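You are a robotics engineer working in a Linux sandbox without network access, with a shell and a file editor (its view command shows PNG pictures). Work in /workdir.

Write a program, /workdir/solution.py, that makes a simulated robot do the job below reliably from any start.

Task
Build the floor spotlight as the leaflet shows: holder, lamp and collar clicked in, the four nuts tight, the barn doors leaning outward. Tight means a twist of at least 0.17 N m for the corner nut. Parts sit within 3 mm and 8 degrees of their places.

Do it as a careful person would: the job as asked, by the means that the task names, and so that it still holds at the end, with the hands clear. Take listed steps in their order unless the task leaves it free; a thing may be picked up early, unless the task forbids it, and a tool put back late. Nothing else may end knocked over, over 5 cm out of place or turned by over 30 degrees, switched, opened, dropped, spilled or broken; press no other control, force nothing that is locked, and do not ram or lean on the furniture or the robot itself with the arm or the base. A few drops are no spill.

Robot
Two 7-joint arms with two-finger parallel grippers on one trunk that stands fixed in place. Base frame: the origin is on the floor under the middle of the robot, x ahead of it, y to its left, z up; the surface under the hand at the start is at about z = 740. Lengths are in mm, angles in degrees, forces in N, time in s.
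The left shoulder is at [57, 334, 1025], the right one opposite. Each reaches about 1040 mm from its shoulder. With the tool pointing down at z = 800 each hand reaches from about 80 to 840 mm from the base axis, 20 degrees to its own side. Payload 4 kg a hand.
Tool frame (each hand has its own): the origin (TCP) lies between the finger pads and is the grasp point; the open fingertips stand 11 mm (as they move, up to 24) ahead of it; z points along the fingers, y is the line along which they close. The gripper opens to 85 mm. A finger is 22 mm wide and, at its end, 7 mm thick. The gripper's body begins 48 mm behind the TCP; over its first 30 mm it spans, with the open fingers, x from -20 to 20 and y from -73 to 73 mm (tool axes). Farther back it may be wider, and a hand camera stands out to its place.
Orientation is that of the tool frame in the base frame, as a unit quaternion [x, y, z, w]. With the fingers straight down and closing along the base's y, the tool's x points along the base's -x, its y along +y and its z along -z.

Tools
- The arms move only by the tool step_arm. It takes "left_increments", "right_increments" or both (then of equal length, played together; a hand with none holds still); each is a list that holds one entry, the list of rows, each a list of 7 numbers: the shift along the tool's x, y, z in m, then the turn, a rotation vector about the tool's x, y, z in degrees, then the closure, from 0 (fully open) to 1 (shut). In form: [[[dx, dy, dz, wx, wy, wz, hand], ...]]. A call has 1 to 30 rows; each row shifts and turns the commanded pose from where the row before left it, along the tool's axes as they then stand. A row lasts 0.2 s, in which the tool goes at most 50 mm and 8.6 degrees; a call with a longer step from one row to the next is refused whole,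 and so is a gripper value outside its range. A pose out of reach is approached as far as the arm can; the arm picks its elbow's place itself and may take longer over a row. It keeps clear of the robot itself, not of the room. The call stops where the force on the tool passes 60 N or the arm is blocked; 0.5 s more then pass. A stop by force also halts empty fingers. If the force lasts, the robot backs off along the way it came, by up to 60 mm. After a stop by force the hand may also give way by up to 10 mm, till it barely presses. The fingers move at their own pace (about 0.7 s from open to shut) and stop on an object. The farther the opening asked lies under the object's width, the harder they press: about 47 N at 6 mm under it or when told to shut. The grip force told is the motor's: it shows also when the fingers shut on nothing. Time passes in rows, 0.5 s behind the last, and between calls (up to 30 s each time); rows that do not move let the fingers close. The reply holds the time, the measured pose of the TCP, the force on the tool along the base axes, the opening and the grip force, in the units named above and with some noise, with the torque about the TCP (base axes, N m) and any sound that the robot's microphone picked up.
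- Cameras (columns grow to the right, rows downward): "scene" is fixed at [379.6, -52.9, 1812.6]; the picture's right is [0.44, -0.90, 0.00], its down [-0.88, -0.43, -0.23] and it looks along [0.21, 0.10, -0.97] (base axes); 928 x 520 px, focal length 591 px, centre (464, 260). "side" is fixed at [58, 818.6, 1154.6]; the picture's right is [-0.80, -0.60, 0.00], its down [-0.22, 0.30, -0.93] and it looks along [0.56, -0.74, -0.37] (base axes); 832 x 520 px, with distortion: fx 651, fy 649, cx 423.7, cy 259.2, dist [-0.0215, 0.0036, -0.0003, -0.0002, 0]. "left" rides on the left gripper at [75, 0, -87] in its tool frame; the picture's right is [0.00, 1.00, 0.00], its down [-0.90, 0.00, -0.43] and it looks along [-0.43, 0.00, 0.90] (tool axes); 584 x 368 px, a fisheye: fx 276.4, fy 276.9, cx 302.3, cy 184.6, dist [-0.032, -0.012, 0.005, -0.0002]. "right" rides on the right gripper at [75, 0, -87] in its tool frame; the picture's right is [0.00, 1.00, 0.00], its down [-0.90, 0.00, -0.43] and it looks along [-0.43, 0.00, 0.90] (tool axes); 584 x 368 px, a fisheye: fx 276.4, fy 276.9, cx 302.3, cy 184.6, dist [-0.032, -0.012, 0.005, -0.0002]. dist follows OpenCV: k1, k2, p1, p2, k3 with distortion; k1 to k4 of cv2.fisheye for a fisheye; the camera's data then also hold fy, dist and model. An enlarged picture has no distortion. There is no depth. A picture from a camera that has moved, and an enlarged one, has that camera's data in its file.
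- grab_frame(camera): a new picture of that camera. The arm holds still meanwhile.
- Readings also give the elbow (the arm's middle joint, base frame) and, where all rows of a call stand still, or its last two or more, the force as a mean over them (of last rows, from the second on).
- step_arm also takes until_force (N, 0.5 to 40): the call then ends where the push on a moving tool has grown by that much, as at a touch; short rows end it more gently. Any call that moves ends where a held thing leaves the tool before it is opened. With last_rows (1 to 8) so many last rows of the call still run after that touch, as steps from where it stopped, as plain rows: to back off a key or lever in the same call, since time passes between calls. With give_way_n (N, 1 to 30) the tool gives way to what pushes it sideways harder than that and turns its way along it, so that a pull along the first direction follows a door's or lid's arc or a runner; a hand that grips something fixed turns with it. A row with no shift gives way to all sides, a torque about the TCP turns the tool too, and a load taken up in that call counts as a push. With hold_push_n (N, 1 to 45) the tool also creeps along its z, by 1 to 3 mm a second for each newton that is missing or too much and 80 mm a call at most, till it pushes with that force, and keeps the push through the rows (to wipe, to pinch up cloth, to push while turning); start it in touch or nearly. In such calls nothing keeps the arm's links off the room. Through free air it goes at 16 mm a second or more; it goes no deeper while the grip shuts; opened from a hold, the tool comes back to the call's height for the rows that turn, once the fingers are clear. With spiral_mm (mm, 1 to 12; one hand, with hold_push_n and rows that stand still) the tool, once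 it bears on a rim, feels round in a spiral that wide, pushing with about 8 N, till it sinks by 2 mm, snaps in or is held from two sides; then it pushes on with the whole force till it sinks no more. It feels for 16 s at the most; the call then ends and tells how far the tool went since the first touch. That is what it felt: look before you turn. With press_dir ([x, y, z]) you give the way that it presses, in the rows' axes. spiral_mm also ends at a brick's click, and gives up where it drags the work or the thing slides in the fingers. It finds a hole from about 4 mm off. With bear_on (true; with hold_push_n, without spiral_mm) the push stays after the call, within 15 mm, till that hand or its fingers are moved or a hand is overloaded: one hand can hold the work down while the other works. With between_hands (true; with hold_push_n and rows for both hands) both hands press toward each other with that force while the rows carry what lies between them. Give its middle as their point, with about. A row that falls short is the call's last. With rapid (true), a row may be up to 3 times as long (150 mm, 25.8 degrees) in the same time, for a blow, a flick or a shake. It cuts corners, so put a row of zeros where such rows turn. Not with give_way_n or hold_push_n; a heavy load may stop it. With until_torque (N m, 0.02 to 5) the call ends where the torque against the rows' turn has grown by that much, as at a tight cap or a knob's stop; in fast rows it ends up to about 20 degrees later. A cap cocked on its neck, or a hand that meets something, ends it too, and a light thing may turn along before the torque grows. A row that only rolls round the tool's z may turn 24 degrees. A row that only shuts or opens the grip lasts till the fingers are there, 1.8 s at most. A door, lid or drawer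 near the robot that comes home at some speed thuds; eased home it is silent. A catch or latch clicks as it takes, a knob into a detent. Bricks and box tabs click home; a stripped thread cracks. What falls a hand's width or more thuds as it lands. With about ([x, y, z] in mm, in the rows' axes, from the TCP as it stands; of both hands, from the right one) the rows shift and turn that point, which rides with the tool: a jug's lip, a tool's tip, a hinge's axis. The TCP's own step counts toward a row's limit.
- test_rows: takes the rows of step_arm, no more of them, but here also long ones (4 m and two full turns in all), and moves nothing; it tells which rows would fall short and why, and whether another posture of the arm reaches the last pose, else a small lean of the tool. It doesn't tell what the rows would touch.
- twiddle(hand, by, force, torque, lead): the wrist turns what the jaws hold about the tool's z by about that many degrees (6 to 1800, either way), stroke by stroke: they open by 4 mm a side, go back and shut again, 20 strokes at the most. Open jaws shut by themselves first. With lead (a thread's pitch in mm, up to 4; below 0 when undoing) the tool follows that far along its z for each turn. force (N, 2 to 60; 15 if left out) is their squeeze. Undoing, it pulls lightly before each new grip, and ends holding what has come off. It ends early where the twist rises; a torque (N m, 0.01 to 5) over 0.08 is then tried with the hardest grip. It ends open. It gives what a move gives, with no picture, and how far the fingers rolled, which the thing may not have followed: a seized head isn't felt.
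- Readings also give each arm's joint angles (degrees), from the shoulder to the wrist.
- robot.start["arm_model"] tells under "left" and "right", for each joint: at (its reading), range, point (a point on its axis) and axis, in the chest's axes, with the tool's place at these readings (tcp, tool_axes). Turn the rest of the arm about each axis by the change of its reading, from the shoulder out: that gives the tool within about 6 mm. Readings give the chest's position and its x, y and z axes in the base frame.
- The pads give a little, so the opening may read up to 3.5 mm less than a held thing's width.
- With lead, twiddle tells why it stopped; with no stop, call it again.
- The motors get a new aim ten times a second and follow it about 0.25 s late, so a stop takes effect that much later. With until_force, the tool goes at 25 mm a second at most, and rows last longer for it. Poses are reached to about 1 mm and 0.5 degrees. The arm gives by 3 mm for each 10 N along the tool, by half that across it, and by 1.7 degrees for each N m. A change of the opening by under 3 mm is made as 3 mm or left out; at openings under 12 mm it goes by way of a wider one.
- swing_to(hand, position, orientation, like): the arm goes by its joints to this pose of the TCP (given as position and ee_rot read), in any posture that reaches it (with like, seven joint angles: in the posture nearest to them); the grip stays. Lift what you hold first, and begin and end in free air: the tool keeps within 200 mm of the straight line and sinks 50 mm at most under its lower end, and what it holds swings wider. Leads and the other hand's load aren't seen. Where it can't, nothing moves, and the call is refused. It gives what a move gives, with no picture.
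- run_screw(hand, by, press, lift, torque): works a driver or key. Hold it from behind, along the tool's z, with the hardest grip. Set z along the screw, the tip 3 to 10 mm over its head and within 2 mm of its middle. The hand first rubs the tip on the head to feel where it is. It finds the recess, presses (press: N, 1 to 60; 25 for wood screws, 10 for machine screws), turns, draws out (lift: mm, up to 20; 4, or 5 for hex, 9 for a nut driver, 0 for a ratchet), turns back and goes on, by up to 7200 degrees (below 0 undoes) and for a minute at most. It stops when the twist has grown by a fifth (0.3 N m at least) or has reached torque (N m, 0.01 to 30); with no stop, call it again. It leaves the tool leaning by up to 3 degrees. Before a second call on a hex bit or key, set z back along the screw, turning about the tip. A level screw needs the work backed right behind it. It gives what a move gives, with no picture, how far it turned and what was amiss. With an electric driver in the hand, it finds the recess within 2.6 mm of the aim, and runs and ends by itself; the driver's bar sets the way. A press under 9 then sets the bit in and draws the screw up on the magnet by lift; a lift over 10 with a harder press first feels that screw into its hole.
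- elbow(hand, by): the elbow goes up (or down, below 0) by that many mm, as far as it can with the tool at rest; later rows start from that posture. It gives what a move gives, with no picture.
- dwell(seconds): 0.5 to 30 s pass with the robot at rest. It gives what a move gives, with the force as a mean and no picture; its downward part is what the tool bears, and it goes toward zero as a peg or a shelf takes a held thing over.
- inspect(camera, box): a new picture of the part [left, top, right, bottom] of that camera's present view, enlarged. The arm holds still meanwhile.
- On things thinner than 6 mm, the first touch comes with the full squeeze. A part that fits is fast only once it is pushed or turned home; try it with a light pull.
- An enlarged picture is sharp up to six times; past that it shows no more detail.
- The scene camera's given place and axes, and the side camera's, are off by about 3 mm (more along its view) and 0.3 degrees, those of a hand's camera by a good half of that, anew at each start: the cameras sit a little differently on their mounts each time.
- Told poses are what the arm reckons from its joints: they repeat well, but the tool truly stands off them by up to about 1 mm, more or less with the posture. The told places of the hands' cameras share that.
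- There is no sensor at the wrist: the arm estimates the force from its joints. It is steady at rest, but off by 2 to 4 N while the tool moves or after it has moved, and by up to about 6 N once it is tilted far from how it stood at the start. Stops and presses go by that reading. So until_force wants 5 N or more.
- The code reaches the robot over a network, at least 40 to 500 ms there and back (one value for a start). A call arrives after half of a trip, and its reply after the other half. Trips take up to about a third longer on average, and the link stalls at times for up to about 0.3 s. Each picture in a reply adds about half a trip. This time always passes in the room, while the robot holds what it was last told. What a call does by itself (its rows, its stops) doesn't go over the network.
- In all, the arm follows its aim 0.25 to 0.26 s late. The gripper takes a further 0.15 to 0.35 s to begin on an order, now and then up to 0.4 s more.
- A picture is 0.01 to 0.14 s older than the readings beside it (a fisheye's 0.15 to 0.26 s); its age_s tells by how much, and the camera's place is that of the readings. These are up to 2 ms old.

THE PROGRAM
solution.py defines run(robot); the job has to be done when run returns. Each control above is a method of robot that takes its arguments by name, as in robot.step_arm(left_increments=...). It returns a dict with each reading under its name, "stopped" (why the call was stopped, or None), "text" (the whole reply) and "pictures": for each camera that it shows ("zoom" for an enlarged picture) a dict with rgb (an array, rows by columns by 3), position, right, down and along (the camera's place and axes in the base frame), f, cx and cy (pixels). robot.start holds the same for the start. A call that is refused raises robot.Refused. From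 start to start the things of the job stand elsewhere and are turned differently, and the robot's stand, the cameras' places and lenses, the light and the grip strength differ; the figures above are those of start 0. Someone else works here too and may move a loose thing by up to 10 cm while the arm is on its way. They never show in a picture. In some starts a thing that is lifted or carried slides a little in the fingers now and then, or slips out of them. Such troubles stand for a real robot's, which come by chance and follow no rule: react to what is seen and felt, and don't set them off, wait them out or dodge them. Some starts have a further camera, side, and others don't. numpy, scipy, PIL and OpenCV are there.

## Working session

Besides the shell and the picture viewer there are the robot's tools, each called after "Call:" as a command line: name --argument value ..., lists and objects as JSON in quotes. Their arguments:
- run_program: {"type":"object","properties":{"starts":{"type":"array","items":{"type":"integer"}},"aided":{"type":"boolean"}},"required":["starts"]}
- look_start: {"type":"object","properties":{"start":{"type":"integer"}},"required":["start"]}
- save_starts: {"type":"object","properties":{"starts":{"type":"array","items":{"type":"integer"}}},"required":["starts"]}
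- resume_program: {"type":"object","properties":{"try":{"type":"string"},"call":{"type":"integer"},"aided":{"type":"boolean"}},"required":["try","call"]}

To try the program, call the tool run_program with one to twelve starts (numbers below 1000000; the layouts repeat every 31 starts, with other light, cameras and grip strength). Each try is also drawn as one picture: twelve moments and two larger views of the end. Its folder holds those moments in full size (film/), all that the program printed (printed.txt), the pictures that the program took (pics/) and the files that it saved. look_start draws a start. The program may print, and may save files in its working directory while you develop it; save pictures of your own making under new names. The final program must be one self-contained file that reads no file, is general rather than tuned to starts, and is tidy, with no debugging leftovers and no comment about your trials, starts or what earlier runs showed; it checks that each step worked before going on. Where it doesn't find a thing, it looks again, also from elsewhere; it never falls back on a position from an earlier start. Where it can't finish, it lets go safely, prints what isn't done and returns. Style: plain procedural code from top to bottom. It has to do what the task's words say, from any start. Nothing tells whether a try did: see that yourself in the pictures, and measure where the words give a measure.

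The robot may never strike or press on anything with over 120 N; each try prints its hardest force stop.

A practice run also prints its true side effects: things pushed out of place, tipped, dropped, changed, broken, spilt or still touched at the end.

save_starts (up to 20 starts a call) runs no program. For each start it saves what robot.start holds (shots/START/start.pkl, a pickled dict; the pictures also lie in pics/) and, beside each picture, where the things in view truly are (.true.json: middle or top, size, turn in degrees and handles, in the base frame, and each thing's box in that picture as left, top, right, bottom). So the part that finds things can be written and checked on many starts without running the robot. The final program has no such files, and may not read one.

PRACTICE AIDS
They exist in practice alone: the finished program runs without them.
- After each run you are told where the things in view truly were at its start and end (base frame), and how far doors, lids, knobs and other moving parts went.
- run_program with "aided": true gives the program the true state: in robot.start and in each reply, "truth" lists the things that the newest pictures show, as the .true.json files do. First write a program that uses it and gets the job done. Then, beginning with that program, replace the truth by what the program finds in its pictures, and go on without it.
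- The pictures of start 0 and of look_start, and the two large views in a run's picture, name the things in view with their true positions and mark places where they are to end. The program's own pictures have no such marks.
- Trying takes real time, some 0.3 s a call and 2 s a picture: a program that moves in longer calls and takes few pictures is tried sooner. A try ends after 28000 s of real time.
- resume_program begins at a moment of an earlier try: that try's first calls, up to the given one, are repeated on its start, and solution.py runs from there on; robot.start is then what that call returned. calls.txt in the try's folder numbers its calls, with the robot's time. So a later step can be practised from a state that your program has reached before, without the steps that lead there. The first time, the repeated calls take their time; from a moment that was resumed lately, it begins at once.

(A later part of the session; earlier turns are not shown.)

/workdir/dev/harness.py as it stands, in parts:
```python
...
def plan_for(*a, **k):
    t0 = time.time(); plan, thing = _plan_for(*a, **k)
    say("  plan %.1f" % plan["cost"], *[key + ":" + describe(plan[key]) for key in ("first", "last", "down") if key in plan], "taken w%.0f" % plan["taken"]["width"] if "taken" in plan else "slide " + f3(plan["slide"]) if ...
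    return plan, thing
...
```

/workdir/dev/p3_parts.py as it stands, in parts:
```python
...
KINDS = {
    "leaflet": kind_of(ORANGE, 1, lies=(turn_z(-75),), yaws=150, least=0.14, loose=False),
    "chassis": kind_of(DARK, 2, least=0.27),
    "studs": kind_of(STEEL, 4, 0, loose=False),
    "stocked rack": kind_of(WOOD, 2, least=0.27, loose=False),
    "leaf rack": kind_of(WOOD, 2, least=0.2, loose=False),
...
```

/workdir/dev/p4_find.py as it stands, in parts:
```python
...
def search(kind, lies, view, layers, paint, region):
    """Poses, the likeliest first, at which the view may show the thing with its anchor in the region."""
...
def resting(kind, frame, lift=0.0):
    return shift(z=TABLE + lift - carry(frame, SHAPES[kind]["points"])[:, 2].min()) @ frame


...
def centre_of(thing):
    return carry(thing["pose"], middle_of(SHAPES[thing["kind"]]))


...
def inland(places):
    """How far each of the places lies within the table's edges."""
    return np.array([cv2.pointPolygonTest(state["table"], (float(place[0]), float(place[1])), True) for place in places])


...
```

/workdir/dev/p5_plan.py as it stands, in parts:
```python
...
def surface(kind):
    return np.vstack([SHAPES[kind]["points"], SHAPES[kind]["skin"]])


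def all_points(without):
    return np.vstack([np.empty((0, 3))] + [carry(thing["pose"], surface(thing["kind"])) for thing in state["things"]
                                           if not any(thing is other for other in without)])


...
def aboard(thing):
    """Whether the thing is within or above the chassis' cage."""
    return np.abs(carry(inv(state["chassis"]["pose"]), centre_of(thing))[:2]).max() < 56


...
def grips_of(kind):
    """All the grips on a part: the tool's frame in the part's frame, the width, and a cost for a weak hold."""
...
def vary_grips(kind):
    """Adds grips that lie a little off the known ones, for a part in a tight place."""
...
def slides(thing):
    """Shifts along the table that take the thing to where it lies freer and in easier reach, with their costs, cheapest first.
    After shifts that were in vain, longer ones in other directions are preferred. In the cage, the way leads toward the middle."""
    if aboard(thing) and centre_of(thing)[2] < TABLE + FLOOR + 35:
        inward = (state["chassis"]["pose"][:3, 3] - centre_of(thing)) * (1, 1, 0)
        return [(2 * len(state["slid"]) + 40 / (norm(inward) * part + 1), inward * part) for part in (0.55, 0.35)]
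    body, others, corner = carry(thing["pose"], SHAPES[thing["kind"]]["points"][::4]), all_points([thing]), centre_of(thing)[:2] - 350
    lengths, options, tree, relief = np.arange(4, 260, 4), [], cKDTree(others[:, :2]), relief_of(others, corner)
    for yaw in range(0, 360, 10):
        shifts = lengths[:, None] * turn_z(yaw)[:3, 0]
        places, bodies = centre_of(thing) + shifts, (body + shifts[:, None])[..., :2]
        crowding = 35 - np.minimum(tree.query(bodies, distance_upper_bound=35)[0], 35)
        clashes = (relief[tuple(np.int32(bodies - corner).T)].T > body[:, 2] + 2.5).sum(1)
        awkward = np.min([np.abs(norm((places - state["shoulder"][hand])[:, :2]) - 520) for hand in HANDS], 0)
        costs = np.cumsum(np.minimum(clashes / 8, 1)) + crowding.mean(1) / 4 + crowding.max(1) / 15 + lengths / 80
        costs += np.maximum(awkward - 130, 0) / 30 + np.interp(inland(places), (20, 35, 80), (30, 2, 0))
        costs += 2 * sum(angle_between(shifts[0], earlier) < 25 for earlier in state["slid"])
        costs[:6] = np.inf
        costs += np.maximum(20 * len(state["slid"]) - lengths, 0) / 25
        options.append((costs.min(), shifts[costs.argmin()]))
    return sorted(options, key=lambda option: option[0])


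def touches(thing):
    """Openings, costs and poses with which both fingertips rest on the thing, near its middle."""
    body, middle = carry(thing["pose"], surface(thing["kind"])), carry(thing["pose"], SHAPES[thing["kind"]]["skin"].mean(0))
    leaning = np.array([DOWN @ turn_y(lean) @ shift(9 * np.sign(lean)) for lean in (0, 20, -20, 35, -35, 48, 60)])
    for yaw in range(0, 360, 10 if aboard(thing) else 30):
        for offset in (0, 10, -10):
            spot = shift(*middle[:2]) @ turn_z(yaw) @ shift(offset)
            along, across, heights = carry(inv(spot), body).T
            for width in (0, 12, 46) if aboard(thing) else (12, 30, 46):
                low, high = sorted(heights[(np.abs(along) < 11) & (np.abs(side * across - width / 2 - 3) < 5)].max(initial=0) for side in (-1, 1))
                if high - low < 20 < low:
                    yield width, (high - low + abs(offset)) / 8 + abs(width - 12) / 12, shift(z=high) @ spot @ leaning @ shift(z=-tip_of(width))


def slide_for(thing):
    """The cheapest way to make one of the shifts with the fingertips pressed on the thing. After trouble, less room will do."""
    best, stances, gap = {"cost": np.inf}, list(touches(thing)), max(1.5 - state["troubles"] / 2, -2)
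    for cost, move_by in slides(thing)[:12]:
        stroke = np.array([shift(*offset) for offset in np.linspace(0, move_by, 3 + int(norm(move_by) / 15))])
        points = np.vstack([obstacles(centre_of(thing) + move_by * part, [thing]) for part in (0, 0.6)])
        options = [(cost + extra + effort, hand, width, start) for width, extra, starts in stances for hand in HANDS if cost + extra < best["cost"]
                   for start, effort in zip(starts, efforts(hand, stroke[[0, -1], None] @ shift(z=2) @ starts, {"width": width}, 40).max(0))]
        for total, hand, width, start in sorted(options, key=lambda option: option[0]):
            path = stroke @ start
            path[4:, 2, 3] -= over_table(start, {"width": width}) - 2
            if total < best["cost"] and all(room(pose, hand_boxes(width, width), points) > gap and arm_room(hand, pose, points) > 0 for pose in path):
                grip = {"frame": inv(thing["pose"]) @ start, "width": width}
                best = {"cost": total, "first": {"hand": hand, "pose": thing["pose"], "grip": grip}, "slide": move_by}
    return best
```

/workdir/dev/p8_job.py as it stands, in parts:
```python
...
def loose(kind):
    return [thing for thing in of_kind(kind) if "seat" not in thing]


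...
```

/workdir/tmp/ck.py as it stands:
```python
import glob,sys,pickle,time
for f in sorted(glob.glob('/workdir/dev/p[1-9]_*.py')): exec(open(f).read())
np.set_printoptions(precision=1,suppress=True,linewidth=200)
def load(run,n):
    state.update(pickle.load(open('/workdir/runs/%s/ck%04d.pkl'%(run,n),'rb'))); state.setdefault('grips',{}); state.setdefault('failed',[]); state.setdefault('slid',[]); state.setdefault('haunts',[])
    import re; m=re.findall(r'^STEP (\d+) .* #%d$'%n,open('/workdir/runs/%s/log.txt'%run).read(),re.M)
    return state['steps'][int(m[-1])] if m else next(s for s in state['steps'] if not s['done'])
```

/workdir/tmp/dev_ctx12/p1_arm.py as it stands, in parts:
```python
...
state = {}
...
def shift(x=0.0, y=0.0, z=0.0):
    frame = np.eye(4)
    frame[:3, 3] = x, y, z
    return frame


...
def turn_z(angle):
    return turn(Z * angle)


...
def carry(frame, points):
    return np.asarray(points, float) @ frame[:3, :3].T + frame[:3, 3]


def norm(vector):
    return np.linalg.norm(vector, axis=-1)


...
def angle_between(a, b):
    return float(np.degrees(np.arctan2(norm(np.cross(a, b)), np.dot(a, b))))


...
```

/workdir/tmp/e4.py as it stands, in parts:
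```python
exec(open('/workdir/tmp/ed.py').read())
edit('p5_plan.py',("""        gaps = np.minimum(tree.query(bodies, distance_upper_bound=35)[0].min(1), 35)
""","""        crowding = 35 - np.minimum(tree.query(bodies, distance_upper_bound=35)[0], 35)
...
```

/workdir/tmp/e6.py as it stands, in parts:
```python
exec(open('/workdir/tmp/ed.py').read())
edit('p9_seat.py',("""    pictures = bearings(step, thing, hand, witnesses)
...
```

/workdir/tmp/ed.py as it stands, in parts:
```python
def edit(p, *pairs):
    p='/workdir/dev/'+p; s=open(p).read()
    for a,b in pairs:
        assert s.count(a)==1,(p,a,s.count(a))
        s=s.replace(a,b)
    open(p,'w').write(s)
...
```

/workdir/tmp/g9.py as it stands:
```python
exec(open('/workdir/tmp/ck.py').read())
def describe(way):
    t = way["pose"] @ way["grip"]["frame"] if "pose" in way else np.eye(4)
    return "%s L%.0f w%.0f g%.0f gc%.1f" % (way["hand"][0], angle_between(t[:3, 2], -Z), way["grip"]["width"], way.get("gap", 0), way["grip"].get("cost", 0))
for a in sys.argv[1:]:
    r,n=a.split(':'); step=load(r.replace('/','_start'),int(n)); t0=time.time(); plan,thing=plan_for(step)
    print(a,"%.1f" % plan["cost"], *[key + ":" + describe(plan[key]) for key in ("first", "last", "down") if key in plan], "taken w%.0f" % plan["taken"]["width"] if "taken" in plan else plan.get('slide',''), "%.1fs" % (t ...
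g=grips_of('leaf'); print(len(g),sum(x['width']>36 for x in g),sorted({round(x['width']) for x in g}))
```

View /workdir/runs/044_start327/film.png

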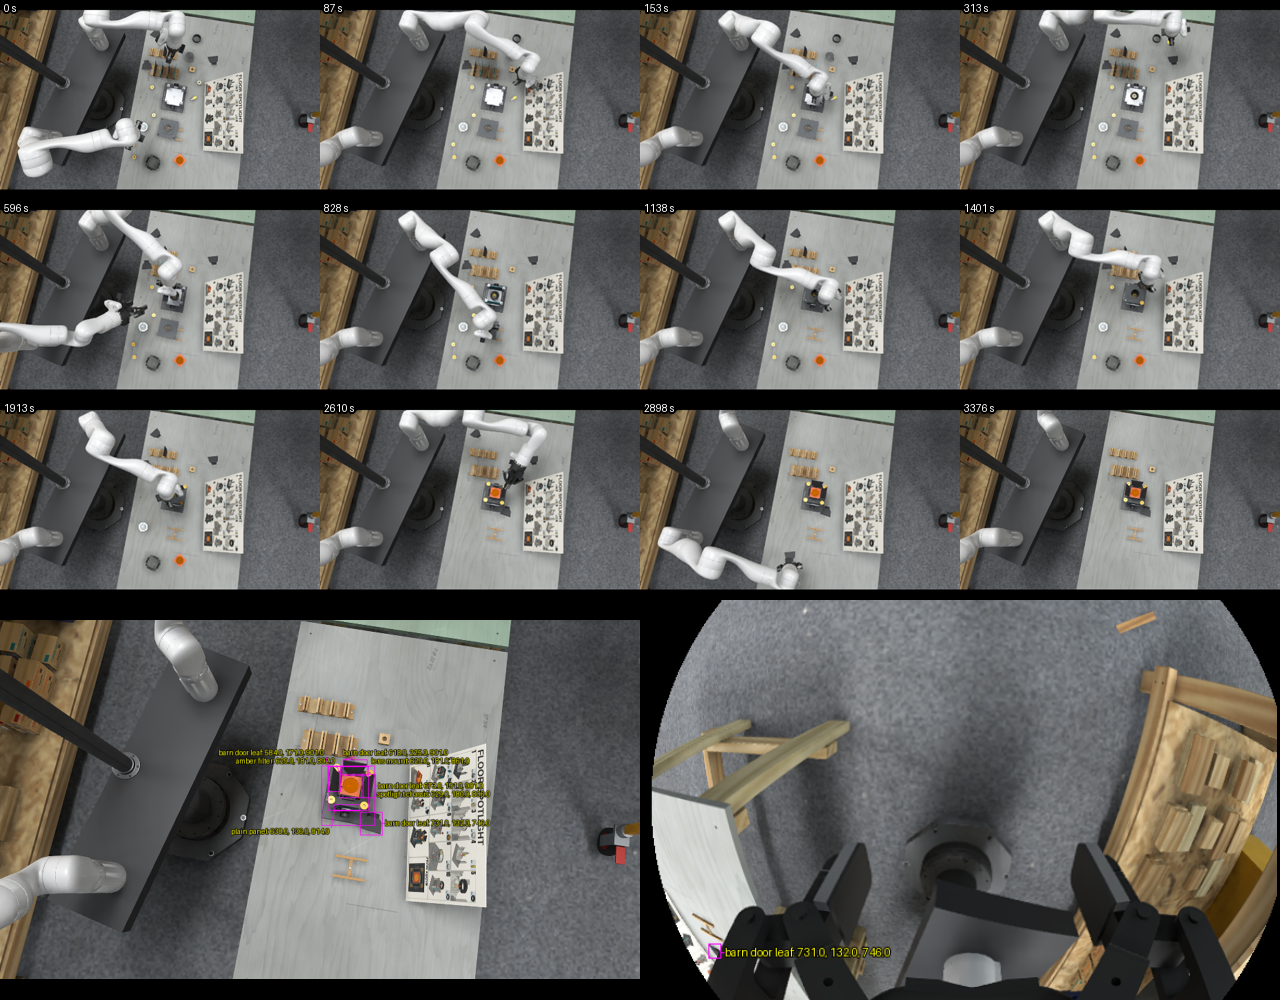

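```bash
cd /workdir && cat > tmp/a2.py <<'E'
import re,glob,collections,sys
kinds=collections.defaultdict(list)
for f in sorted(glob.glob('runs/0%s_*/log.txt'%sys.argv[1])+sum([glob.glob('runs/0%s_*/log.txt'%a) for a in sys.argv[2:]],[])):
    L=open(f).read().split('\n'); kind=None; cur=None; pre=[]
    for l in L:
        if l.startswith('STEP'):
            kind=' '.join(l.split()[2:-1]); cur=None; pre=[]
        elif '> feel_in' in l:
            cur={'run':f[5:17].replace('_start','/'),'n':0,'call':l.split()[2],'pre':pre,'bad':''}; kinds[kind].append(cur)
        elif cur is None and l.strip().startswith('locate'): pre.append((' '.join(l.split()[1:l.split().index('at')-1]),float(l.split()[l.split().index('at')-1])))
        elif cur is None and 'plan' in l: pre.append(('lean',int(re.search(r'lean(\d+)',l).group(1)) if 'lean' in l else -1))
        elif cur and "{'until_force': 6}" in l: cur['n']+=1
        elif cur and '!! put_home' in l: cur['bad']=l[13:].strip()
for k,v in kinds.items():
    print(k,len(v),sorted(collections.Counter(c['n'] for c in v).items()))
    for c in v:
        if c['n']>2 or c['bad']: print('    ',c['run'],c['call'],c['n'],c['bad'],' '.join('%s:%g'%(a[:4],b) for a,b in c['pre'][:7]))
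print([ (dict(c['pre']).get('lean'),dict(c['pre']).get('holder'),c['n']) for c in kinds['lamp']])
E
python3 tmp/a2.py 36 37 38 44
```

```text
holder 48 [(1, 47), (3, 1)]
     038/237 #54 3  lean:8 hold:0.8 chas:0.52 chas:0.74 hold:0.68
reflector 49 [(1, 44), (2, 3), (3, 1), (4, 1)]
     036/135 #95 4  lean:0 refl:0.77 chas:0.58 chas:0.69 refl:0.78
     036/154 #103 1 the reflector will not go in lean:8 refl:0.85 chas:0.49 chas:0.49 chas:0.62 refl:0.8
     038/244 #110 3  lean:8 refl:0.71 chas:0.7 chas:0.75 refl:0.72
lamp 47 [(1, 44), (2, 2), (4, 1)]
     044/321 #170 4 the lamp is not where it was lean:34 lamp:0.81 chas:0.75 hold:0 lamp:0.58
ring 46 [(1, 46)]
louvred panel 92 [(2, 82), (3, 10)]
     036/136 #297 3  lean:0 chas:0.76 chas:0.78 chas:0.82 chas:0.72 louv:0.78
     036/149 #348 3  lean:0 chas:0.73 chas:0.81 chas:0.84 chas:0.69 louv:0.81
     036/153 #245 3  lean:0 chas:0.71 chas:0.71 chas:0.79 chas:0.7 louv:0.76
     037/192 #331 3  lean:0 chas:0.68 chas:0.72 chas:0.78 chas:0.65 louv:0.7
     037/193 #400 3  lean:0 chas:0.7 chas:0.73 chas:0.76 chas:0.67 louv:0.78
     037/200 #340 3  lean:0 chas:0.75 chas:0.74 chas:0.8 chas:0.68 louv:0.71
     037/208 #297 3  lean:8 chas:0.69 chas:0.76 chas:0.76 chas:0.7 louv:0.65
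     038/225 #311 3  lean:0 chas:0.74 chas:0.8 chas:0.72 chas:0.68 louv:0.7
     038/240 #289 3  lean:1 chas:0.74 chas:0.73 chas:0.76 chas:0.7 louv:0.64
     044/313 #373 3  lean:0 chas:0.71 chas:0.81 chas:0.8 chas:0.71 louv:0.71
plain panel 93 [(1, 4), (2, 80), (3, 8), (14, 1)]
     036/139 #412 3  lean:0 chas:0.74 chas:0.8 chas:0.78 chas:0.71 plai:0.76
     036/149 #436 3  lean:0 chas:0.74 chas:0.76 chas:0.79 chas:0.68 plai:0.79
     037/192 #379 3  lean:0 chas:0.76 chas:0.77 chas:0.79 chas:0.68 plai:0.74
     037/203 #406 3  lean:0 chas:0.78 chas:0.79 chas:0.75 chas:0.61 plai:0.79
     038/225 #405 14 the plain panel will not go in lean:0 chas:0.76 chas:0.75 chas:0.68 chas:0.66 plai:0.58
     038/236 #556 3  lean:30 chas:0.75 chas:0.73 chas:0.8 chas:0.72 plai:0.84
     044/316 #409 3  lean:0 chas:0.81 chas:0.82 chas:0.85 chas:0.65 plai:0.75
     044/335 #434 3  lean:0 chas:0.74 chas:0.8 chas:0.8 chas:0.69 plai:0.8
     044/338 #425 3  lean:0 chas:0.69 chas:0.68 chas:0.76 chas:0.61 plai:0.62
mount 44 [(1, 44)]
nut 178 [(1, 166), (2, 5), (3, 2), (5, 2), (10, 1), (14, 2)]
     036/128 #783 3  lean:8 nut:0.73 moun:0.76 stud:0.32 nut:0.72
     036/154 #943 14 the nut will not go in lean:31 nut:0.65 moun:0.75 stud:0.35 nut:0.63
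     037/189 #955 5  lean:45 nut:0.84 moun:0.79 stud:0.72 nut:0.87
     037/200 #675 10  lean:0 nut:0.77 moun:0.91 stud:0.51 nut:0.84
     037/200 #809 5  lean:1 nut:0.78 moun:0.9 stud:0.65 nut:0.81
     038/241 #956 14 the nut will not go in lean:18 nut:0.53 nut:0.51 moun:0.8 stud:0 nut:0.61
     038/241 #1010 1 the nut is not where it was lean:19 nut:0.59 moun:0.81 moun:0.73 stud:0.69 stud:0.61 stud:0.65
     044/326 #523 3  lean:1 nut:0.84 moun:0.73 stud:0.62 nut:0.86
lens 42 [(1, 42)]
collar 42 [(1, 35), (2, 3), (3, 2), (5, 1), (10, 1)]
     037/189 #1112 5  lean:17 coll:0.73 moun:0.76 moun:0.66 coll:0.74
     037/200 #1079 3  lean:0 coll:0.86 moun:0.79 moun:0.7 coll:0.86
     044/327 #1036 10  lean:17 coll:0.75 moun:0.76 moun:0.61 coll:0.73
     044/336 #1097 3  lean:0 coll:0.83 moun:0.74 moun:0.65 coll:0.8
filter 42 [(1, 41), (3, 1)]
     044/319 #1096 3  lean:0 filt:0.91 moun:0.8 coll:0.8 filt:0.91
leaf 171 [(1, 169), (7, 1), (14, 1)]
     037/186 #1275 7  lean:38 moun:0.8 coll:0.82 coll:0.85 coll:0.85 leaf:0.67
     037/189 #1634 1 the leaf is not in its seat lean:29 moun:0.84 coll:0.83 coll:0.85 coll:0.86 leaf:0.81
     037/189 #1682 1 the leaf is not in its seat lean:26 moun:0.72 coll:0.87 coll:0.82 coll:0.79 leaf:0.74
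     037/208 #1466 1 the leaf is not in its seat lean:25 moun:0.85 coll:0.87 coll:0.91 coll:0.78 leaf:0.7
     037/209 #2105 14 the leaf will not go in lean:25 moun:0.65 coll:0.73 coll:0.8 coll:0.81 leaf:0.4 leaf:0.31
     044/316 #1446 1 the leaf is not in its seat lean:38 moun:0.81 coll:0.75 coll:0.82 coll:0.88 leaf:0.72
     044/327 #1209 1 the leaf will not go in lean:50 moun:0.73 coll:0.79 coll:0.85 coll:0.82 leaf:0.51 leaf:0.23
     044/327 #1235 1 the leaf is not where it was lean:51 moun:0.84 coll:0.87 coll:0.75 coll:0.8 leaf:0.51 leaf:0.21
[(30, 0.0, 1), (30, 0.39, 1), (33, 0.93, 1), (30, 0.0, 1), (29, 0.0, 1), (29, 0.0, 1), (30, 0.0, 2), (29, 0.0, 1), (29, 0.89, 1), (30, 0.0, 1), (29, 0.0, 1), (29, 0.0, 1), (30, 0.0, 1), (33, 0.91, 1), (17, 0.65, 1), (30, 0.0, 1), (30, 0.0, 1), (30, 0.0, 1), (29, 0.0, 1), (33, 0.27, 1), (29, 0.27, 1), (8, 0.82, 1), (29, 0.0, 1), (29, 0.0, 1), (29, 0.0, 1), (29, 0.0, 1), (30, 0.0, 2), (8, 0.83, 1), (33, 0.9, 1), (8, 0.86, 1), (8, 0.78, 1), (29, 0.0, 1), (8, 0.89, 1), (30, 0.39, 1), (33, 0.39, 1), (30, 0.87, 1), (29, 0.0, 1), (29, 0.0, 1), (17, 0.56, 1), (34, 0.0, 4), (1, 0.77, 1), (29, 0.0, 1), (29, 0.0, 1), (29, 0.0, 1), (29, 0.0, 1), (30, 0.0, 1), (29, 0.0, 1)]
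```

```bash
cd /workdir && cat dev/p6_see.py; sed -n '/^def witness_poses/,/^def press/p' dev/p7_move.py; sed -n '/^def fit/,$p' dev/p2_mesh.py
```

```text
# ---------------------------------------------------------------- looking from nearby

def look(hand, point, half):
    """An enlarged picture, from the hand's camera, of what lies within half (mm) of the point."""
    lens = state["lenses"][hand]
    ray = carry(inv(tool(hand) @ lens["mount"]), point)
    reach = min(lens["f"] * half / norm(ray), 150)
    middle = np.array([lens["cx"], lens["cy"]]) + lens["f"] * np.radians(angle_between(ray, Z)) * unit(ray[:2])
    middle = np.clip(middle, reach + 1, np.subtract(lens["rgb"].shape[1::-1], reach + 1))
    call("dwell", seconds=0.5)
    reply = call("inspect", camera=hand, box=np.r_[middle - reach, middle + reach].tolist())
    return as_picture(reply["pictures"]["zoom"], state["correction"][hand])


def in_view(hand, point):
    return angle_between(carry(inv(tool(hand) @ state["lenses"][hand]["mount"]), point), Z) < 25


def pads_at(width):
    tip = tip_of(width)
    side = [(11, tip - 37.5), (11, tip - 4.65), (9.65, tip - 1.35), (6.35, tip)]
    outline = side + [(-x, z) for x, z in side[::-1]]
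    pad = prism(outline, width / 2, width / 2 + 1.55) + prism(outline, width / 2 + 1.55, width / 2 + 6.62)
    return shape_of(round_about(moved(turn_x(90), pad), 2), 1)


def calibrate(hand):
    """Learns from the finger pads how the hand's camera sits on its mount. Returns how well they showed."""
    scores = []
    for width, play in ((85, 3), (45, 0.5)):
        width = set_grip(hand, width)
        picture = look(hand, tool(hand)[:3, 3], 25 + 0.4 * width)
        pads, score = max((fit(pads_at(width), tool(hand) @ shift(x, y), [picture], (play, play, play, 0.1, 0.1, 0.1),
                               widths=(play / 2, 0.7, 0.4, 0.25), prior=tool(hand))
                           for x, y in ((0, 0), (play, 0), (-play, 0), (0, play), (0, -play))), key=lambda item: item[1])
        state["correction"][hand] = state["correction"][hand] @ inv(picture["pose"]) @ tool(hand) @ inv(pads) @ picture["pose"]
        scores.append(score)
    return min(scores)


def hand_solid(hand):
    width = float(reading(hand, "grip_width"))
    faces = [face for corners in hand_boxes(width, width)[:4] for face in box(*corners.T.ravel())]
    return shape_of(round_about(faces, 2), 50), tool(hand)


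def blockers_of(thing):
    """What may hide the thing: the hands and the things about it."""
    hands = [hand_solid(hand) for hand in HANDS if norm(tool(hand)[:3, 3] - centre_of(thing)) < 300]
    return hands + solids(centre_of(thing), radius_of(SHAPES[thing["kind"]]) + 40, [thing])


def likely_poses(shape, pose, picture, blockers, axes, reach, swivel):
    """The poses that best suit the picture's edges, the shape being shifted along the first two axes and turned about the third."""
    chosen = visible_edges(shape, pose, picture, blockers, 260)
    if len(chosen) < 10:
        return []
    pivot, step = carry(pose, middle_of(shape)), max(1.2, reach / 14)
    scale = min(1.0, 2 * norm(pivot - picture["pose"][:3, 3]) / picture["f"] / step)
    image = cv2.resize(picture["image"], None, fx=scale, fy=scale, interpolation=cv2.INTER_AREA)
    stack = stacked(edge_layers(image), image[:0, :, 0], 3).reshape(8, *image.shape[:2])
    steps = np.arange(-int(reach / step), int(reach / step) + 1) * step
    shifts, found = np.array([(a, b) for a in steps for b in steps]) @ axes[:, :2].T, []
    for angle in np.linspace(-swivel, swivel, 2 * int(np.radians(swivel) * radius_of(shape) / step + 0.7) + 1) if swivel else (0,):
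        turned = nudged(pose, pivot, np.r_[0, 0, 0, axes[:, 2] * angle])
        points = carry(turned, shape["points"][chosen])
        along = project(picture, points + shape["tangents"][chosen] @ turned[:3, :3].T) - project(picture, points)
        layers = np.round(np.arctan2(along[:, 0], -along[:, 1]) * 8 / np.pi).astype(int) % 8
        pixels = np.clip((project(picture, points + shifts[:, None]) + 0.5) * scale, 0, np.subtract(image.shape[1::-1], 1)).astype(int)
        scores = stack[layers, pixels[..., 1], pixels[..., 0]].mean(1)
        found += [(scores[index], shift(*shifts[index]) @ turned) for index in np.argsort(-scores)[:12]]
    kept = []
    for _, candidate in sorted(found, key=lambda item: -item[0]):
        if len(kept) < 3 and all(rows_between(candidate, other, 2.5 * step) > 1 for other in kept):
            kept.append(candidate)
    return kept


def facing(thing, eye):
    """How squarely the eye sees the face of a flat part: 0 from its edge, 1 from the front. 1 for other parts."""
    return abs(unit(centre_of(thing) - eye) @ thing["pose"][:3, :3] @ FLAT[thing["kind"]]) if thing["kind"] in FLAT else 1.0


def locate(thing, pictures, reach, play, axes=np.eye(3), swivel=6):
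    """The pose at which the pictures show a thing that is thought to be within reach (mm), and the share of its edges found.
    A flat part seen from its edge is not shifted in its plane."""
    shape, blockers, pose = SHAPES[thing["kind"]], blockers_of(thing), thing["pose"]
    picture = max(pictures, key=lambda picture: facing(thing, picture["pose"][:3, 3]))
    if facing(thing, picture["pose"][:3, 3]) < 0.22:
        normal = FLAT[thing["kind"]]
        fits = [fit(shape, pose @ shift(*normal * off), pictures, (0.02, 0.02, 2, 0.5, 0.5, 0.02), blockers,
                    axes=pose[:3, :3] @ np.c_[X, np.cross(normal, X), normal]) for off in np.arange(-4.5, 5, 1.5) if abs(off) <= reach]
    else:
        swivel = 0 if KINDS[thing["kind"]]["round"] and abs(pose[:3, 2] @ axes[:, 2]) > 0.95 else swivel
        starts = [pose] + (likely_poses(shape, pose, picture, blockers, axes, reach, swivel) if reach else [])
        widths = (1.8,) * (len(pictures) > 1) + (max(1, reach / 14), 0.6, 0.3)
        fits = [fit(shape, start, pictures, play, blockers, widths, axes, pose if reach < 10 else None) for start in starts]
    return max(fits, key=lambda item: item[1] - 0.04 * norm(item[0][:3, 3] - pose[:3, 3]) / max(reach, 1))


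def move(thing, pose):
    """Sets a thing to the pose. What is built on the chassis goes along with it."""
    change = pose @ inv(thing["pose"])
    for other in state["things"]:
        if other is thing or "seat" in other and thing is state["chassis"]:
            other["pose"] = change @ other["pose"]


def lettering(picture, pose):
    """Above 0 if the picture shows letters on the front of a chassis at that pose, below 0 if it shows none."""
    rows = carry(pose, [[(x, -y, 8.2) for x in range(-24, 25)] for y in (59.5, 61, 62.5)])
    pixels, seen = project(picture, rows), np.ones(rows.shape[:2], bool)
    for shape, other in solids(pose[:3, 3], 100):
        seen &= ~hidden(carry(inv(other), picture["pose"][:3, 3]), carry(inv(other), rows.reshape(-1, 3)), shape).reshape(seen.shape)
    seen &= (np.abs(pixels / picture["image"].shape[1::-1] - 0.5) < 0.5).all(2)
    steps = np.abs(np.diff(np.log(sample(picture["image"], pixels).mean(2) + 10)))[seen[:, 1:] & seen[:, :-1]]
    return np.median(steps) - 0.03 if len(steps) > 60 else 0.0


def scene_part(corner):
    """An enlarged picture of a third of the scene camera's view each way, from that corner (0 to 1) on."""
    size, corner = np.array(state["lenses"]["scene"]["rgb"].shape[1::-1]), np.clip(corner, 0, 0.66)
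    part = np.r_[corner * size, np.minimum(corner + 0.34, 1) * size]
    return as_picture(call("inspect", camera="scene", box=part.tolist())["pictures"]["zoom"])
def witness_poses(hand, thing, drop):
    """Two poses from which the free hand sees the part in the other hand from different sides, leaving that room to go down by drop."""
    centre, blockers, arm = centre_of(thing), blockers_of(thing), arm_points(other_than(hand))
    points = np.float32(np.vstack([obstacles(centre, [thing]), arm, arm - Z * drop / 2, arm - Z * drop]))
    marks = carry(thing["pose"], SHAPES[thing["kind"]]["skin"][:24])
    poses = np.array([shift(*centre) @ turn_z(yaw) @ turn_y(-lean) @ turn_z(spin) @ DOWN @ shift(z=-distance) for yaw in range(0, 360, 15)
                      for lean in (50, 65, 80) for spin in (180, 135, 225) for distance in (170, 240)])
    views = []
    for pose, cost in zip(poses, strain(hand, poses)):
        if cost < 1 and room(pose, hand_boxes(0, 85) * np.float32((1.15, 1.15, 1)), points) > 24 and arm_room(hand, pose, points) > 40:
            eye = (pose @ state["lenses"][hand]["mount"])[:3, 3]
            unseen = np.any([hidden(carry(inv(other), eye), carry(inv(other), marks), shape) for shape, other in blockers], 0).mean()
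            cost += 4 * unseen + 8 * max(0, 0.45 - facing(thing, eye)) + norm(eye - centre) / 250 + SIDE[hand] * pose[1, 2] / 2
            views.append((cost, unit(eye - centre), pose))
    if not views:
        return []
    costs, rays, poses = map(np.array, zip(*views))
    joints = joints_for(hand, poses)
    pairs = costs[:, None] + costs + 1 / (norm(np.cross(rays[:, None], rays)) + 0.02) + norm(joints[:, None] - joints) / 120
    return [poses[index] for index in sorted(np.unravel_index(pairs.argmin(), pairs.shape), key=lambda index: -costs[index])]


def press(hand, poses, force, **options):
def fit(shape, pose, pictures, play, blockers=(), widths=(1.5, 0.7, 0.3), axes=np.eye(3), prior=None):
    """Moves the pose till the shape's edges lie on the pictures' edges.

    play: how far the pose is expected to lie off the prior, along and about the given axes (mm, degrees).
    Returns the pose and the share of the edges that were found."""
    prior = pose if prior is None else prior
    middle = middle_of(shape)
    basis = np.kron(np.eye(2), axes)
    stiffness = basis @ np.diag(1 / np.square(play)) @ basis.T
    score = 0.0
    for width in widths:
        pivot, parts = carry(pose, middle), []
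        for picture in pictures:
            chosen = visible_edges(shape, pose, picture, blockers)
            if len(chosen) > 5:
                points = carry(pose, shape["points"][chosen])
                found, strength, sideways = measure_edges(picture, points, shape["tangents"][chosen] @ pose[:3, :3].T, 3 * width)
                grain = norm(points - picture["pose"][:3, 3]) / picture["f"]
                parts.append((found, strength, np.c_[sideways, np.radians(np.cross(points - pivot, sideways))], grain))
        if not parts:
            return pose, 0.0
        found, strength, jacobian, grain = (np.concatenate(column) for column in zip(*parts))
        strayed = np.r_[pivot - carry(prior, middle), turn_vector(pose @ inv(prior))]
        change = np.zeros(6)
        for spread in np.geomspace(width, width * 0.45, 6):
            spreads = np.hypot(spread, 0.5 * grain)[:, None]
            misses = found - (jacobian @ change)[:, None]
            likely = strength * np.exp(-0.5 * (misses / spreads) ** 2)
            weights = likely / (likely.sum(1, keepdims=True) + 0.15) / (8 * spreads ** 2)
            normal = jacobian.T @ (jacobian * weights.sum(1, keepdims=True))
            change = np.linalg.solve(normal + stiffness, jacobian.T @ (weights * found).sum(1) - stiffness @ strayed)
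        pose = nudged(pose, pivot, change)
        misses = (found - (jacobian @ change)[:, None]) / np.hypot(0.3, 0.8 * grain)[:, None]
        score = float((strength * np.exp(-0.5 * misses ** 2)).max(1).sum() / max(len(found), 25))
    return pose, score
```

```bash
cd /workdir && cp -r dev tmp/dev_ctx13 && cat > tmp/a3.py <<'E'
# planner coverage for parts that fell beside the chassis: a3.py seed0 count [kinds]
exec(open('/workdir/tmp/ck.py').read()); import re,os
runs=sorted(os.path.basename(r) for r in glob.glob('/workdir/runs/044_*')+glob.glob('/workdir/runs/038_*'))
GR={}
def case(seed):
    g=np.random.default_rng(seed)
    while True:
        run=g.choice(runs); n=int(g.choice([0,1,2,2,3,4,6,8,9,10,11,13,14,15,16,17,18,19]))
        m=re.search(r'^STEP %d .* #(\d+)$'%n,open('/workdir/runs/%s/log.txt'%run).read(),re.M)
        if not m: continue
        load(run,int(m.group(1))); step=state['steps'][n]; state.update(troubles=1,failed=[],slid=[],hold=None)
        kind=step['kind']
        if not loose(kind): continue
        if kind not in GR: state['grips']={}; GR[kind]=list(grips_of(kind))
        state['grips']={kind:list(GR[kind])}
        th=loose(kind)[0]; state['things']=[t for t in state['things'] if t is th or t['kind']!=kind or 'seat' in t]
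        pts=all_points([th]); c=state['chassis']['pose'][:3,3]
        for _ in range(200):
            lies=KINDS[kind]['lies']; p=shift(*(c+carry(turn_z(g.uniform(0,360)),X*g.uniform(85,190)))[:2])@resting(kind,turn_z(g.uniform(0,360))@lies[g.integers(len(lies))])
            b=carry(p,surface(kind))
            if cKDTree(pts[pts[:,2]<b[:,2].max()+3][:,:2]).query(b[:,:2])[0].min()>3 and inland([b.mean(0)])[0]>20: th.update(pose=p,views=[],unsure=False); return run,n,step,th
def solve(step,th):
    story=[]
    for i in range(7):
        plan,t=plan_for(step)
        if t is None:
            story.append('inf'); state['troubles']+=3; vary_grips(step['kind'])
            if story.count('inf')>2: break
        elif 'slide' in plan: story.append('slide%.0f(%.0f,%.0f)'%(plan['cost']-20,*plan['slide'][:2])); th['pose']=shift(*plan['slide'])@th['pose']; state['slid'].append(plan['slide'])
        else: story.append('OK%.0f'%plan['cost']); break
    return story
if __name__=='__main__':
  seeds=range(int(sys.argv[1]),int(sys.argv[1])+int(sys.argv[2])) if len(sys.argv)==3 else map(int,sys.argv[1].split(','))
  for seed in seeds:
    run,n,step,th=case(seed); rel=centre_of(th)-state['chassis']['pose'][:3,3]; t0=time.time()
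    s=solve(step,th); print(seed,run[-3:],step['kind'],rel[:2].round(),*s,'%.0fs'%(time.time()-t0),'' if s[-1][:2]=='OK' else 'FAIL',flush=True)
E
export OMP_NUM_THREADS=1 OPENBLAS_NUM_THREADS=1; (timeout 400 python3 tmp/a3.py 0 50 > tmp/a3_0.txt 2>&1 &  timeout 400 python3 tmp/a3.py 50 50 > tmp/a3_1.txt 2>&1; wait); cat tmp/a3_?.txt | wc -l; grep -h "inf\|slide\|Error" tmp/a3_?.txt
```

```text
100
46 313 leaf [90. 64.] slide1(30,11) OK9 3s 
58 313 louvred panel [179. -25.] inf inf slide18(-21,18) OK14 8s 
67 336 leaf [-98.  70.] slide1(-26,-10) OK9 3s 
72 338 leaf [119.  -7.] slide7(-28,-162) OK9 3s 
77 225 leaf [-118.  -42.] slide1(-24,-14) OK10 3s 
80 336 filter [ 64. -97.] slide2(-113,-95) OK3 1s 
82 325 leaf [115. -35.] slide2(17,95) OK14 4s 
86 236 lamp [ -4. 135.] inf slide6(-51,-9) OK18 13s 
```

```bash
cd /workdir && sed -i 's/g.uniform(85,190)/g.uniform(80,190 if seed<1000 else 135)/' tmp/a3.py; export OMP_NUM_THREADS=1 OPENBLAS_NUM_THREADS=1; (timeout 500 python3 tmp/a3.py 1000 130 > tmp/a3_0.txt 2>&1 &  timeout 500 python3 tmp/a3.py 1200 130 > tmp/a3_1.txt 2>&1; wait); cat tmp/a3_?.txt | wc -l; grep -h "inf\|FAIL\|Error" tmp/a3_?.txt
```

```text
260
1003 239 lamp [-23. 119.] inf inf inf 19s FAIL
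1035 236 louvred panel [131.  70.] slide7(-13,75) slide7(28,-5) slide6(-32,6) slide9(21,-18) slide8(-21,18) slide11(-24,-14) slide10(24,14) 3s FAIL
1058 339 holder [58. 89.] inf inf inf 16s FAIL
1066 239 filter [110.  -7.] inf slide5(-0,-112) OK3 5s 
1097 225 nut [114.  -1.] inf inf inf 18s FAIL
1116 236 leaf [110. -57.] inf slide8(18,-21) OK10 5s 
1270 236 leaf [123.  -7.] inf inf inf 10s FAIL
1287 236 lens [115.  24.] inf inf inf 23s FAIL
1307 236 filter [107.  -5.] inf OK14 7s 
```

```bash
cd /workdir && cat tmp/ed.py && cat > tmp/e1.py <<'E'
exec(open('/workdir/tmp/ed.py').read())
edit('p5_plan.py',
("    for cost, move_by in slides(thing)[:12]:\n","    for cost, move_by in slides(thing)[:36 if state[\"troubles\"] else 12]:\n"),
("        costs += 2 * sum(angle_between(shifts[0], earlier)","        costs += np.maximum(170 - norm((places - state[\"chassis\"][\"pose\"][:3, 3])[:, :2]), 0) / 30\n        costs += 2 * sum(angle_between(shifts[0], earlier)"),
("    for yaw in range(0, 360, 10 if aboard(thing) else 30):","    for yaw in range(0, 360, 10 if aboard(thing) or state[\"troubles\"] > 1 else 30):"),
("            for width in (0, 12, 46) if aboard(thing) else (12, 30, 46):","            for width in (0, 12, 30, 46)[not aboard(thing) and state[\"troubles\"] < 2:]:"))
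E
python3 tmp/e1.py; export OMP_NUM_THREADS=1 OPENBLAS_NUM_THREADS=1; (python3 tmp/a3.py 1003,1035,1058,1066,1097 & python3 tmp/a3.py 1116,1270,1287,1307,58,86; python3 tmp/g9.py 044/327:1579 044/327:1565; wait)
```

```text
def edit(p, *pairs):
    p='/workdir/dev/'+p; s=open(p).read()
    for a,b in pairs:
        assert s.count(a)==1,(p,a,s.count(a))
        s=s.replace(a,b)
    open(p,'w').write(s)
def swap(p, start, end, new):
    p='/workdir/dev/'+p; s=open(p).read(); i=s.index(start); j=s.index(end,i+1) if end else len(s); open(p,'w').write(s[:i]+new+s[j:])
1116 236 leaf [110. -57.] inf slide7(18,-31) OK9 8s 
1003 239 lamp [-23. 119.] inf slide5(-114,-20) OK8 19s 
1035 236 louvred panel [131.  70.] slide7(-13,75) slide7(28,-5) slide6(-32,6) slide9(21,-18) slide8(-21,18) slide11(10,-26) slide10(14,24) 3s FAIL
1270 236 leaf [123.  -7.] inf inf inf 48s FAIL
1058 339 holder [58. 89.] inf inf slide10(-28,0) OK8 52s 
1287 236 lens [115.  24.] inf slide9(15,87) OK4 21s 
1066 239 filter [110.  -7.] inf slide6(-0,-116) OK3 9s 
1307 236 filter [107.  -5.] inf OK14 32s 
1097 225 nut [114.  -1.] inf inf inf 37s FAIL
58 313 louvred panel [178. -25.] inf slide18(-10,26) OK14 20s 
86 236 lamp [ -4. 132.] slide11(18,-21) slide7(-30,11) slide8(-40,0) slide8(28,-5) slide11(-44,0) OK14 20s 
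044/327:1579 25.1 first:r L35 w12 g0 gc0.0 [ 38.6 -46.    0. ] 3.6s
044/327:1565 26.0 first:r L48 w12 g0 gc0.0 [ 30. -52.   0.] 1.5s
1356 780 [3, 4, 9, 11, 30, 31, 32, 51, 55, 56, 57, 58, 59, 60, 61, 62, 63, 64, 65, 66, 67, 68]
```

```bash
cd /workdir && sed -n '/^def guesses/,$p' dev/p4_find.py; sed -n '1,40p' dev/p3_parts.py
```

```text
def guesses(kind, wanted, usual, second, view, layers, paint):
    """Rough poses for the things of that kind. A second picture, from elsewhere, can tell height and which way up a thing is."""
    shape, lies = SHAPES[kind], usual_lies(kind) if usual else any_lies(kind)
    lifts = np.add(view["lift"], (-24, -8, 8, 24) if view["lift"] and usual else (0,))
    region = blobs(paint, slack_of(kind), 4 * wanted + 6 if usual or view["lift"] else wanted + 1 + len(second))
    poses = search(kind, [shift(z=lift) @ lie for lift in lifts for lie in lies], view, layers, paint, region)
    poses = distinct(kind, poses, (6 + 5 * wanted) * (1 if usual else 3))
    for index, pose in enumerate(poses if view["lift"] else ()):
        ray = unit(carry(pose, middle_of(shape)) - view["pose"][:3, 3])
        poses[index] = (likely_poses(shape, pose, second[-1], (), np.c_[ray, np.cross(ray, Z) / 20, Z], 32, 0) + [pose])[0]
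    if second and usual:
        poses += [pose @ shift(z=2 * middle_of(shape)[2]) @ turn_y(180) for pose in poses[:4] if kind not in (*FLAT, "mount")]
        poses += [pose for other, pose in state["haunts"][-6:] if other == kind and showing([view], kind, pose)]
    return poses


def doubt_about(kind, pose, pictures):
    """What speaks against the pose: that the thing would sink into the table, lie beside it, share the edges
    of known things or be mostly hidden by them."""
    shape = SHAPES[kind]
    others = solids(pose[:3, 3], 2 * radius_of(shape))
    edges = cKDTree(np.vstack([np.zeros((1, 3))] + [carry(place, other["points"]) for other, place in others]))
    shared = (edges.query(carry(pose, shape["points"][::3]), distance_upper_bound=2)[0] < 2).mean()
    bare, whole = (sum(len(visible_edges(shape, pose, picture, blockers, 5000)) for picture in pictures) for blockers in (others, ()))
    faults = (resting(kind, pose) - pose)[2, 3], -inland([carry(pose, middle_of(shape))])[0], shared, (whole - bare) / (whole + 1)
    return np.maximum(np.subtract(faults, (2.5, 10, 0.15, 0.5)), 0) @ (1 / 15, 1 / 100, 1, 1.5 * KINDS[kind]["loose"])


def candidates(kind, poses, pictures, second, usual):
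    """The poses fitted to the pictures, with their scores."""
    shape, slack, fitted = SHAPES[kind], slack_of(kind), []
    play = (5, 5, 5 if KINDS[kind]["lift"] else 0.5, 0.5, 0.5, 5) if usual else (5, 5, 8 if second else 2, 8, 8, 8)
    for pose in poses:
        blockers = solids(pose[:3, 3], radius_of(shape)) if usual or not second else []
        pose, score = fit(shape, pose, showing(pictures, kind, pose), play, blockers, (slack, slack / 2, 0.5))
        if second:
            blockers = solids(pose[:3, 3], radius_of(shape))
            if usual:
                fitted.append(fit(shape, pose, pictures + second, play, blockers, (0.5,)))
            pose = fit(shape, pose, pictures + second, (5, 5, 10, 12, 12, 12), (), (2.5, 1.5, 1))[0]
            pose, score = fit(shape, pose, pictures + second, (2, 2, 2, 4, 4, 4), blockers, (0.7, 0.4))
            score -= 0.03
        fitted.append((pose, score))
    return [(pose, score - doubt_about(kind, pose, showing(pictures + second, kind, pose))) for pose, score in fitted
            if score > (0.14 if usual else 0.53) and all(kind != other or norm(pose[:3, 3] - place) > 25 for other, place in state["refuted"])]


def find_missing(pictures, second, view, tints, free, usual, least):
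    """Adds what the free part of the view shows of the things not known: as they are apt to lie or have lain, or lying any way."""
    layers = strange_edges(view)
    for thing in state["things"]:
        free = free & ~covered(thing, view, tints)
    for kind, facts in KINDS.items():
        wanted = facts["count"] - len(of_kind("panel rack" if kind == "stocked rack" else kind))
        sought = facts["loose"] or not least or second and not view["lift"] and kind in ("rest", "block", "leaf rack")
        if wanted <= 0 or not sought or kind == "chassis" and not usual:
            continue
        paint, fitted = likeness(tints, facts["colour"]) * free, []
        for plainly in {usual or not facts["loose"], usual or bool(second)}:
            key = kind, plainly, len(state["things"])
            if key not in view["fits"]:
                view["fits"][key] = candidates(kind, guesses(kind, wanted, plainly, second, view, layers, paint), pictures, second, plainly)
            fitted += view["fits"][key]
        for _ in range(wanted if fitted else 0):
            ratings = [rating(kind, pose, score, view, paint) for pose, score in fitted]
            if max(ratings) < (least or facts["least"]):
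                break
            pose = laid_flat(kind, fitted[np.argmax(ratings)][0])
            new = stocked_rack(pose, view, tints) if kind == "stocked rack" else [{"kind": kind, "pose": pose, "unsure": bool(least)}]
            state["things"] += new
            for thing in new:
                free = free & ~covered(thing, view, tints)
            paint = paint * free


def within(outline, view, margin=0):
    """The pixels that show the inside of an outline on the table, widened by the margin, but not the leaflet's shadow."""
    pixels = np.int32(project(view, np.c_[outline, np.full(len(outline), TABLE)]))
    mask = cv2.fillConvexPoly(np.zeros(view["image"].shape[:2], np.uint8), pixels, 1)
    mask = cv2.dilate(mask, np.ones((int(2 * margin / view["grain"]) | 1,) * 2)) * (view["image"].max(2) > 0)
    for leaflet in of_kind("leaflet"):
        shadow = np.int32(project(view, carry(leaflet["pose"], [(-8, -220, 0), (-8, 220, 0), (900, 320, 0), (900, -320, 0)])))
        cv2.fillConvexPoly(mask, shadow, 0)
    return mask > 0


def missing():
    return [kind for kind, facts in KINDS.items() if facts["loose"] and len(of_kind(kind)) < facts["count"]]


def read_table(pictures, view):
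    """Seeks what is missing in ever less usual places and poses."""
    tints = tints_of(view)
    if "table" not in state:
        state["table"] = table_of(view, tints)
    for margin, usual, least in ((0, True, None), (0, False, 0.5), (50, True, 0.45)):
        if missing() or not least:
            find_missing(pictures, [], view, tints, within(state["table"], view, margin), usual, least)


def read_close_up(pictures, views):
    """Seeks what is missing in several pictures of one place, taking what is clear before what is doubtful."""
    for usual, least in ((True, 0.62), (False, 0.53), (False, 0.4)):
        for picture, view in zip(pictures, views):
            others = [other for other in pictures if other is not picture]
            find_missing([picture], others, view, tints_of(view, True), within(state["table"], view, 50), usual, least)


# ---------------------------------------------------------------- the things on the table

FLOOR, POST_TOP, STUD = 33.6, 114.0, 47.5
LEAN = 24.2
BLADE, BLADE_NORMAL = turn_x(-LEAN)[:3, 2], turn_x(-LEAN)[:3, 1]
CHORD, CHORD_NORMAL = turn_x(-17.2)[:3, 2], turn_x(-17.2)[:3, 1]
TIGHT = 0.17


def ring_at(radius, height, sides=24):
    """A thin band that stands for the mouth of a hole."""
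    return lathe([(radius, height - 0.01), (radius, height + 0.01)], sides)


def chassis_faces():
    post = prism([(38, 38), (43, 38), (43, 43), (47.1, 43), (47.1, 38), (52, 38), (52, 52), (38, 52), (38, 47.1),
                  (43.02, 47.1), (43.02, 43.02), (38, 43.02)], FLOOR, POST_TOP)
    yoke = box(52.1, 55.9, -13, 13, FLOOR, 66) + box(57, 60.7, -15, 15, 8, 69.7) \
        + moved(shift(z=53.6) @ turn_y(90), lathe([(14.4, 65), (14.4, 77.8)], 16))
    return box(-85, 85, -70, 70, 0, 8) + box(-52, 52, -52, 52, 30, FLOOR) + round_about(post) + STUDS \
        + round_about(yoke, 2) + lathe([(5.1, FLOOR), (5.1, 40.6)], 16)


def rack_faces(half_width, height):
    cheeks = [box(-half_width, half_width, y, y + 6, 6, height) for slot in SLOTS for y in (slot - 8.1, slot + 2.1)]
    return box(-half_width - 0.05, half_width + 0.05, -89, 89, 0, 6) + sum(cheeks, [])


def oblong(x, y0, y1, z):
    return np.array([(-x, y0, z), (x, y0, z), (x, y1, z), (-x, y1, z)], float)


def collar_faces():
    slot_floor = oblong(15.7, 32.62, 38.1, 10)
    pocket = loft([slot_floor, oblong(18.5, 32.6, 41, 8), oblong(18.5, 32.6, 41, 24.6),
                   oblong(15.7, 32.62, 38.1, 24.6), slot_floor], ends=False)
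    return lathe([(29.8, 0), (32.6, 0), (32.6, 24.6), (29.8, 24.6), (29.8, 0)], 4) + round_about(pocket)
```

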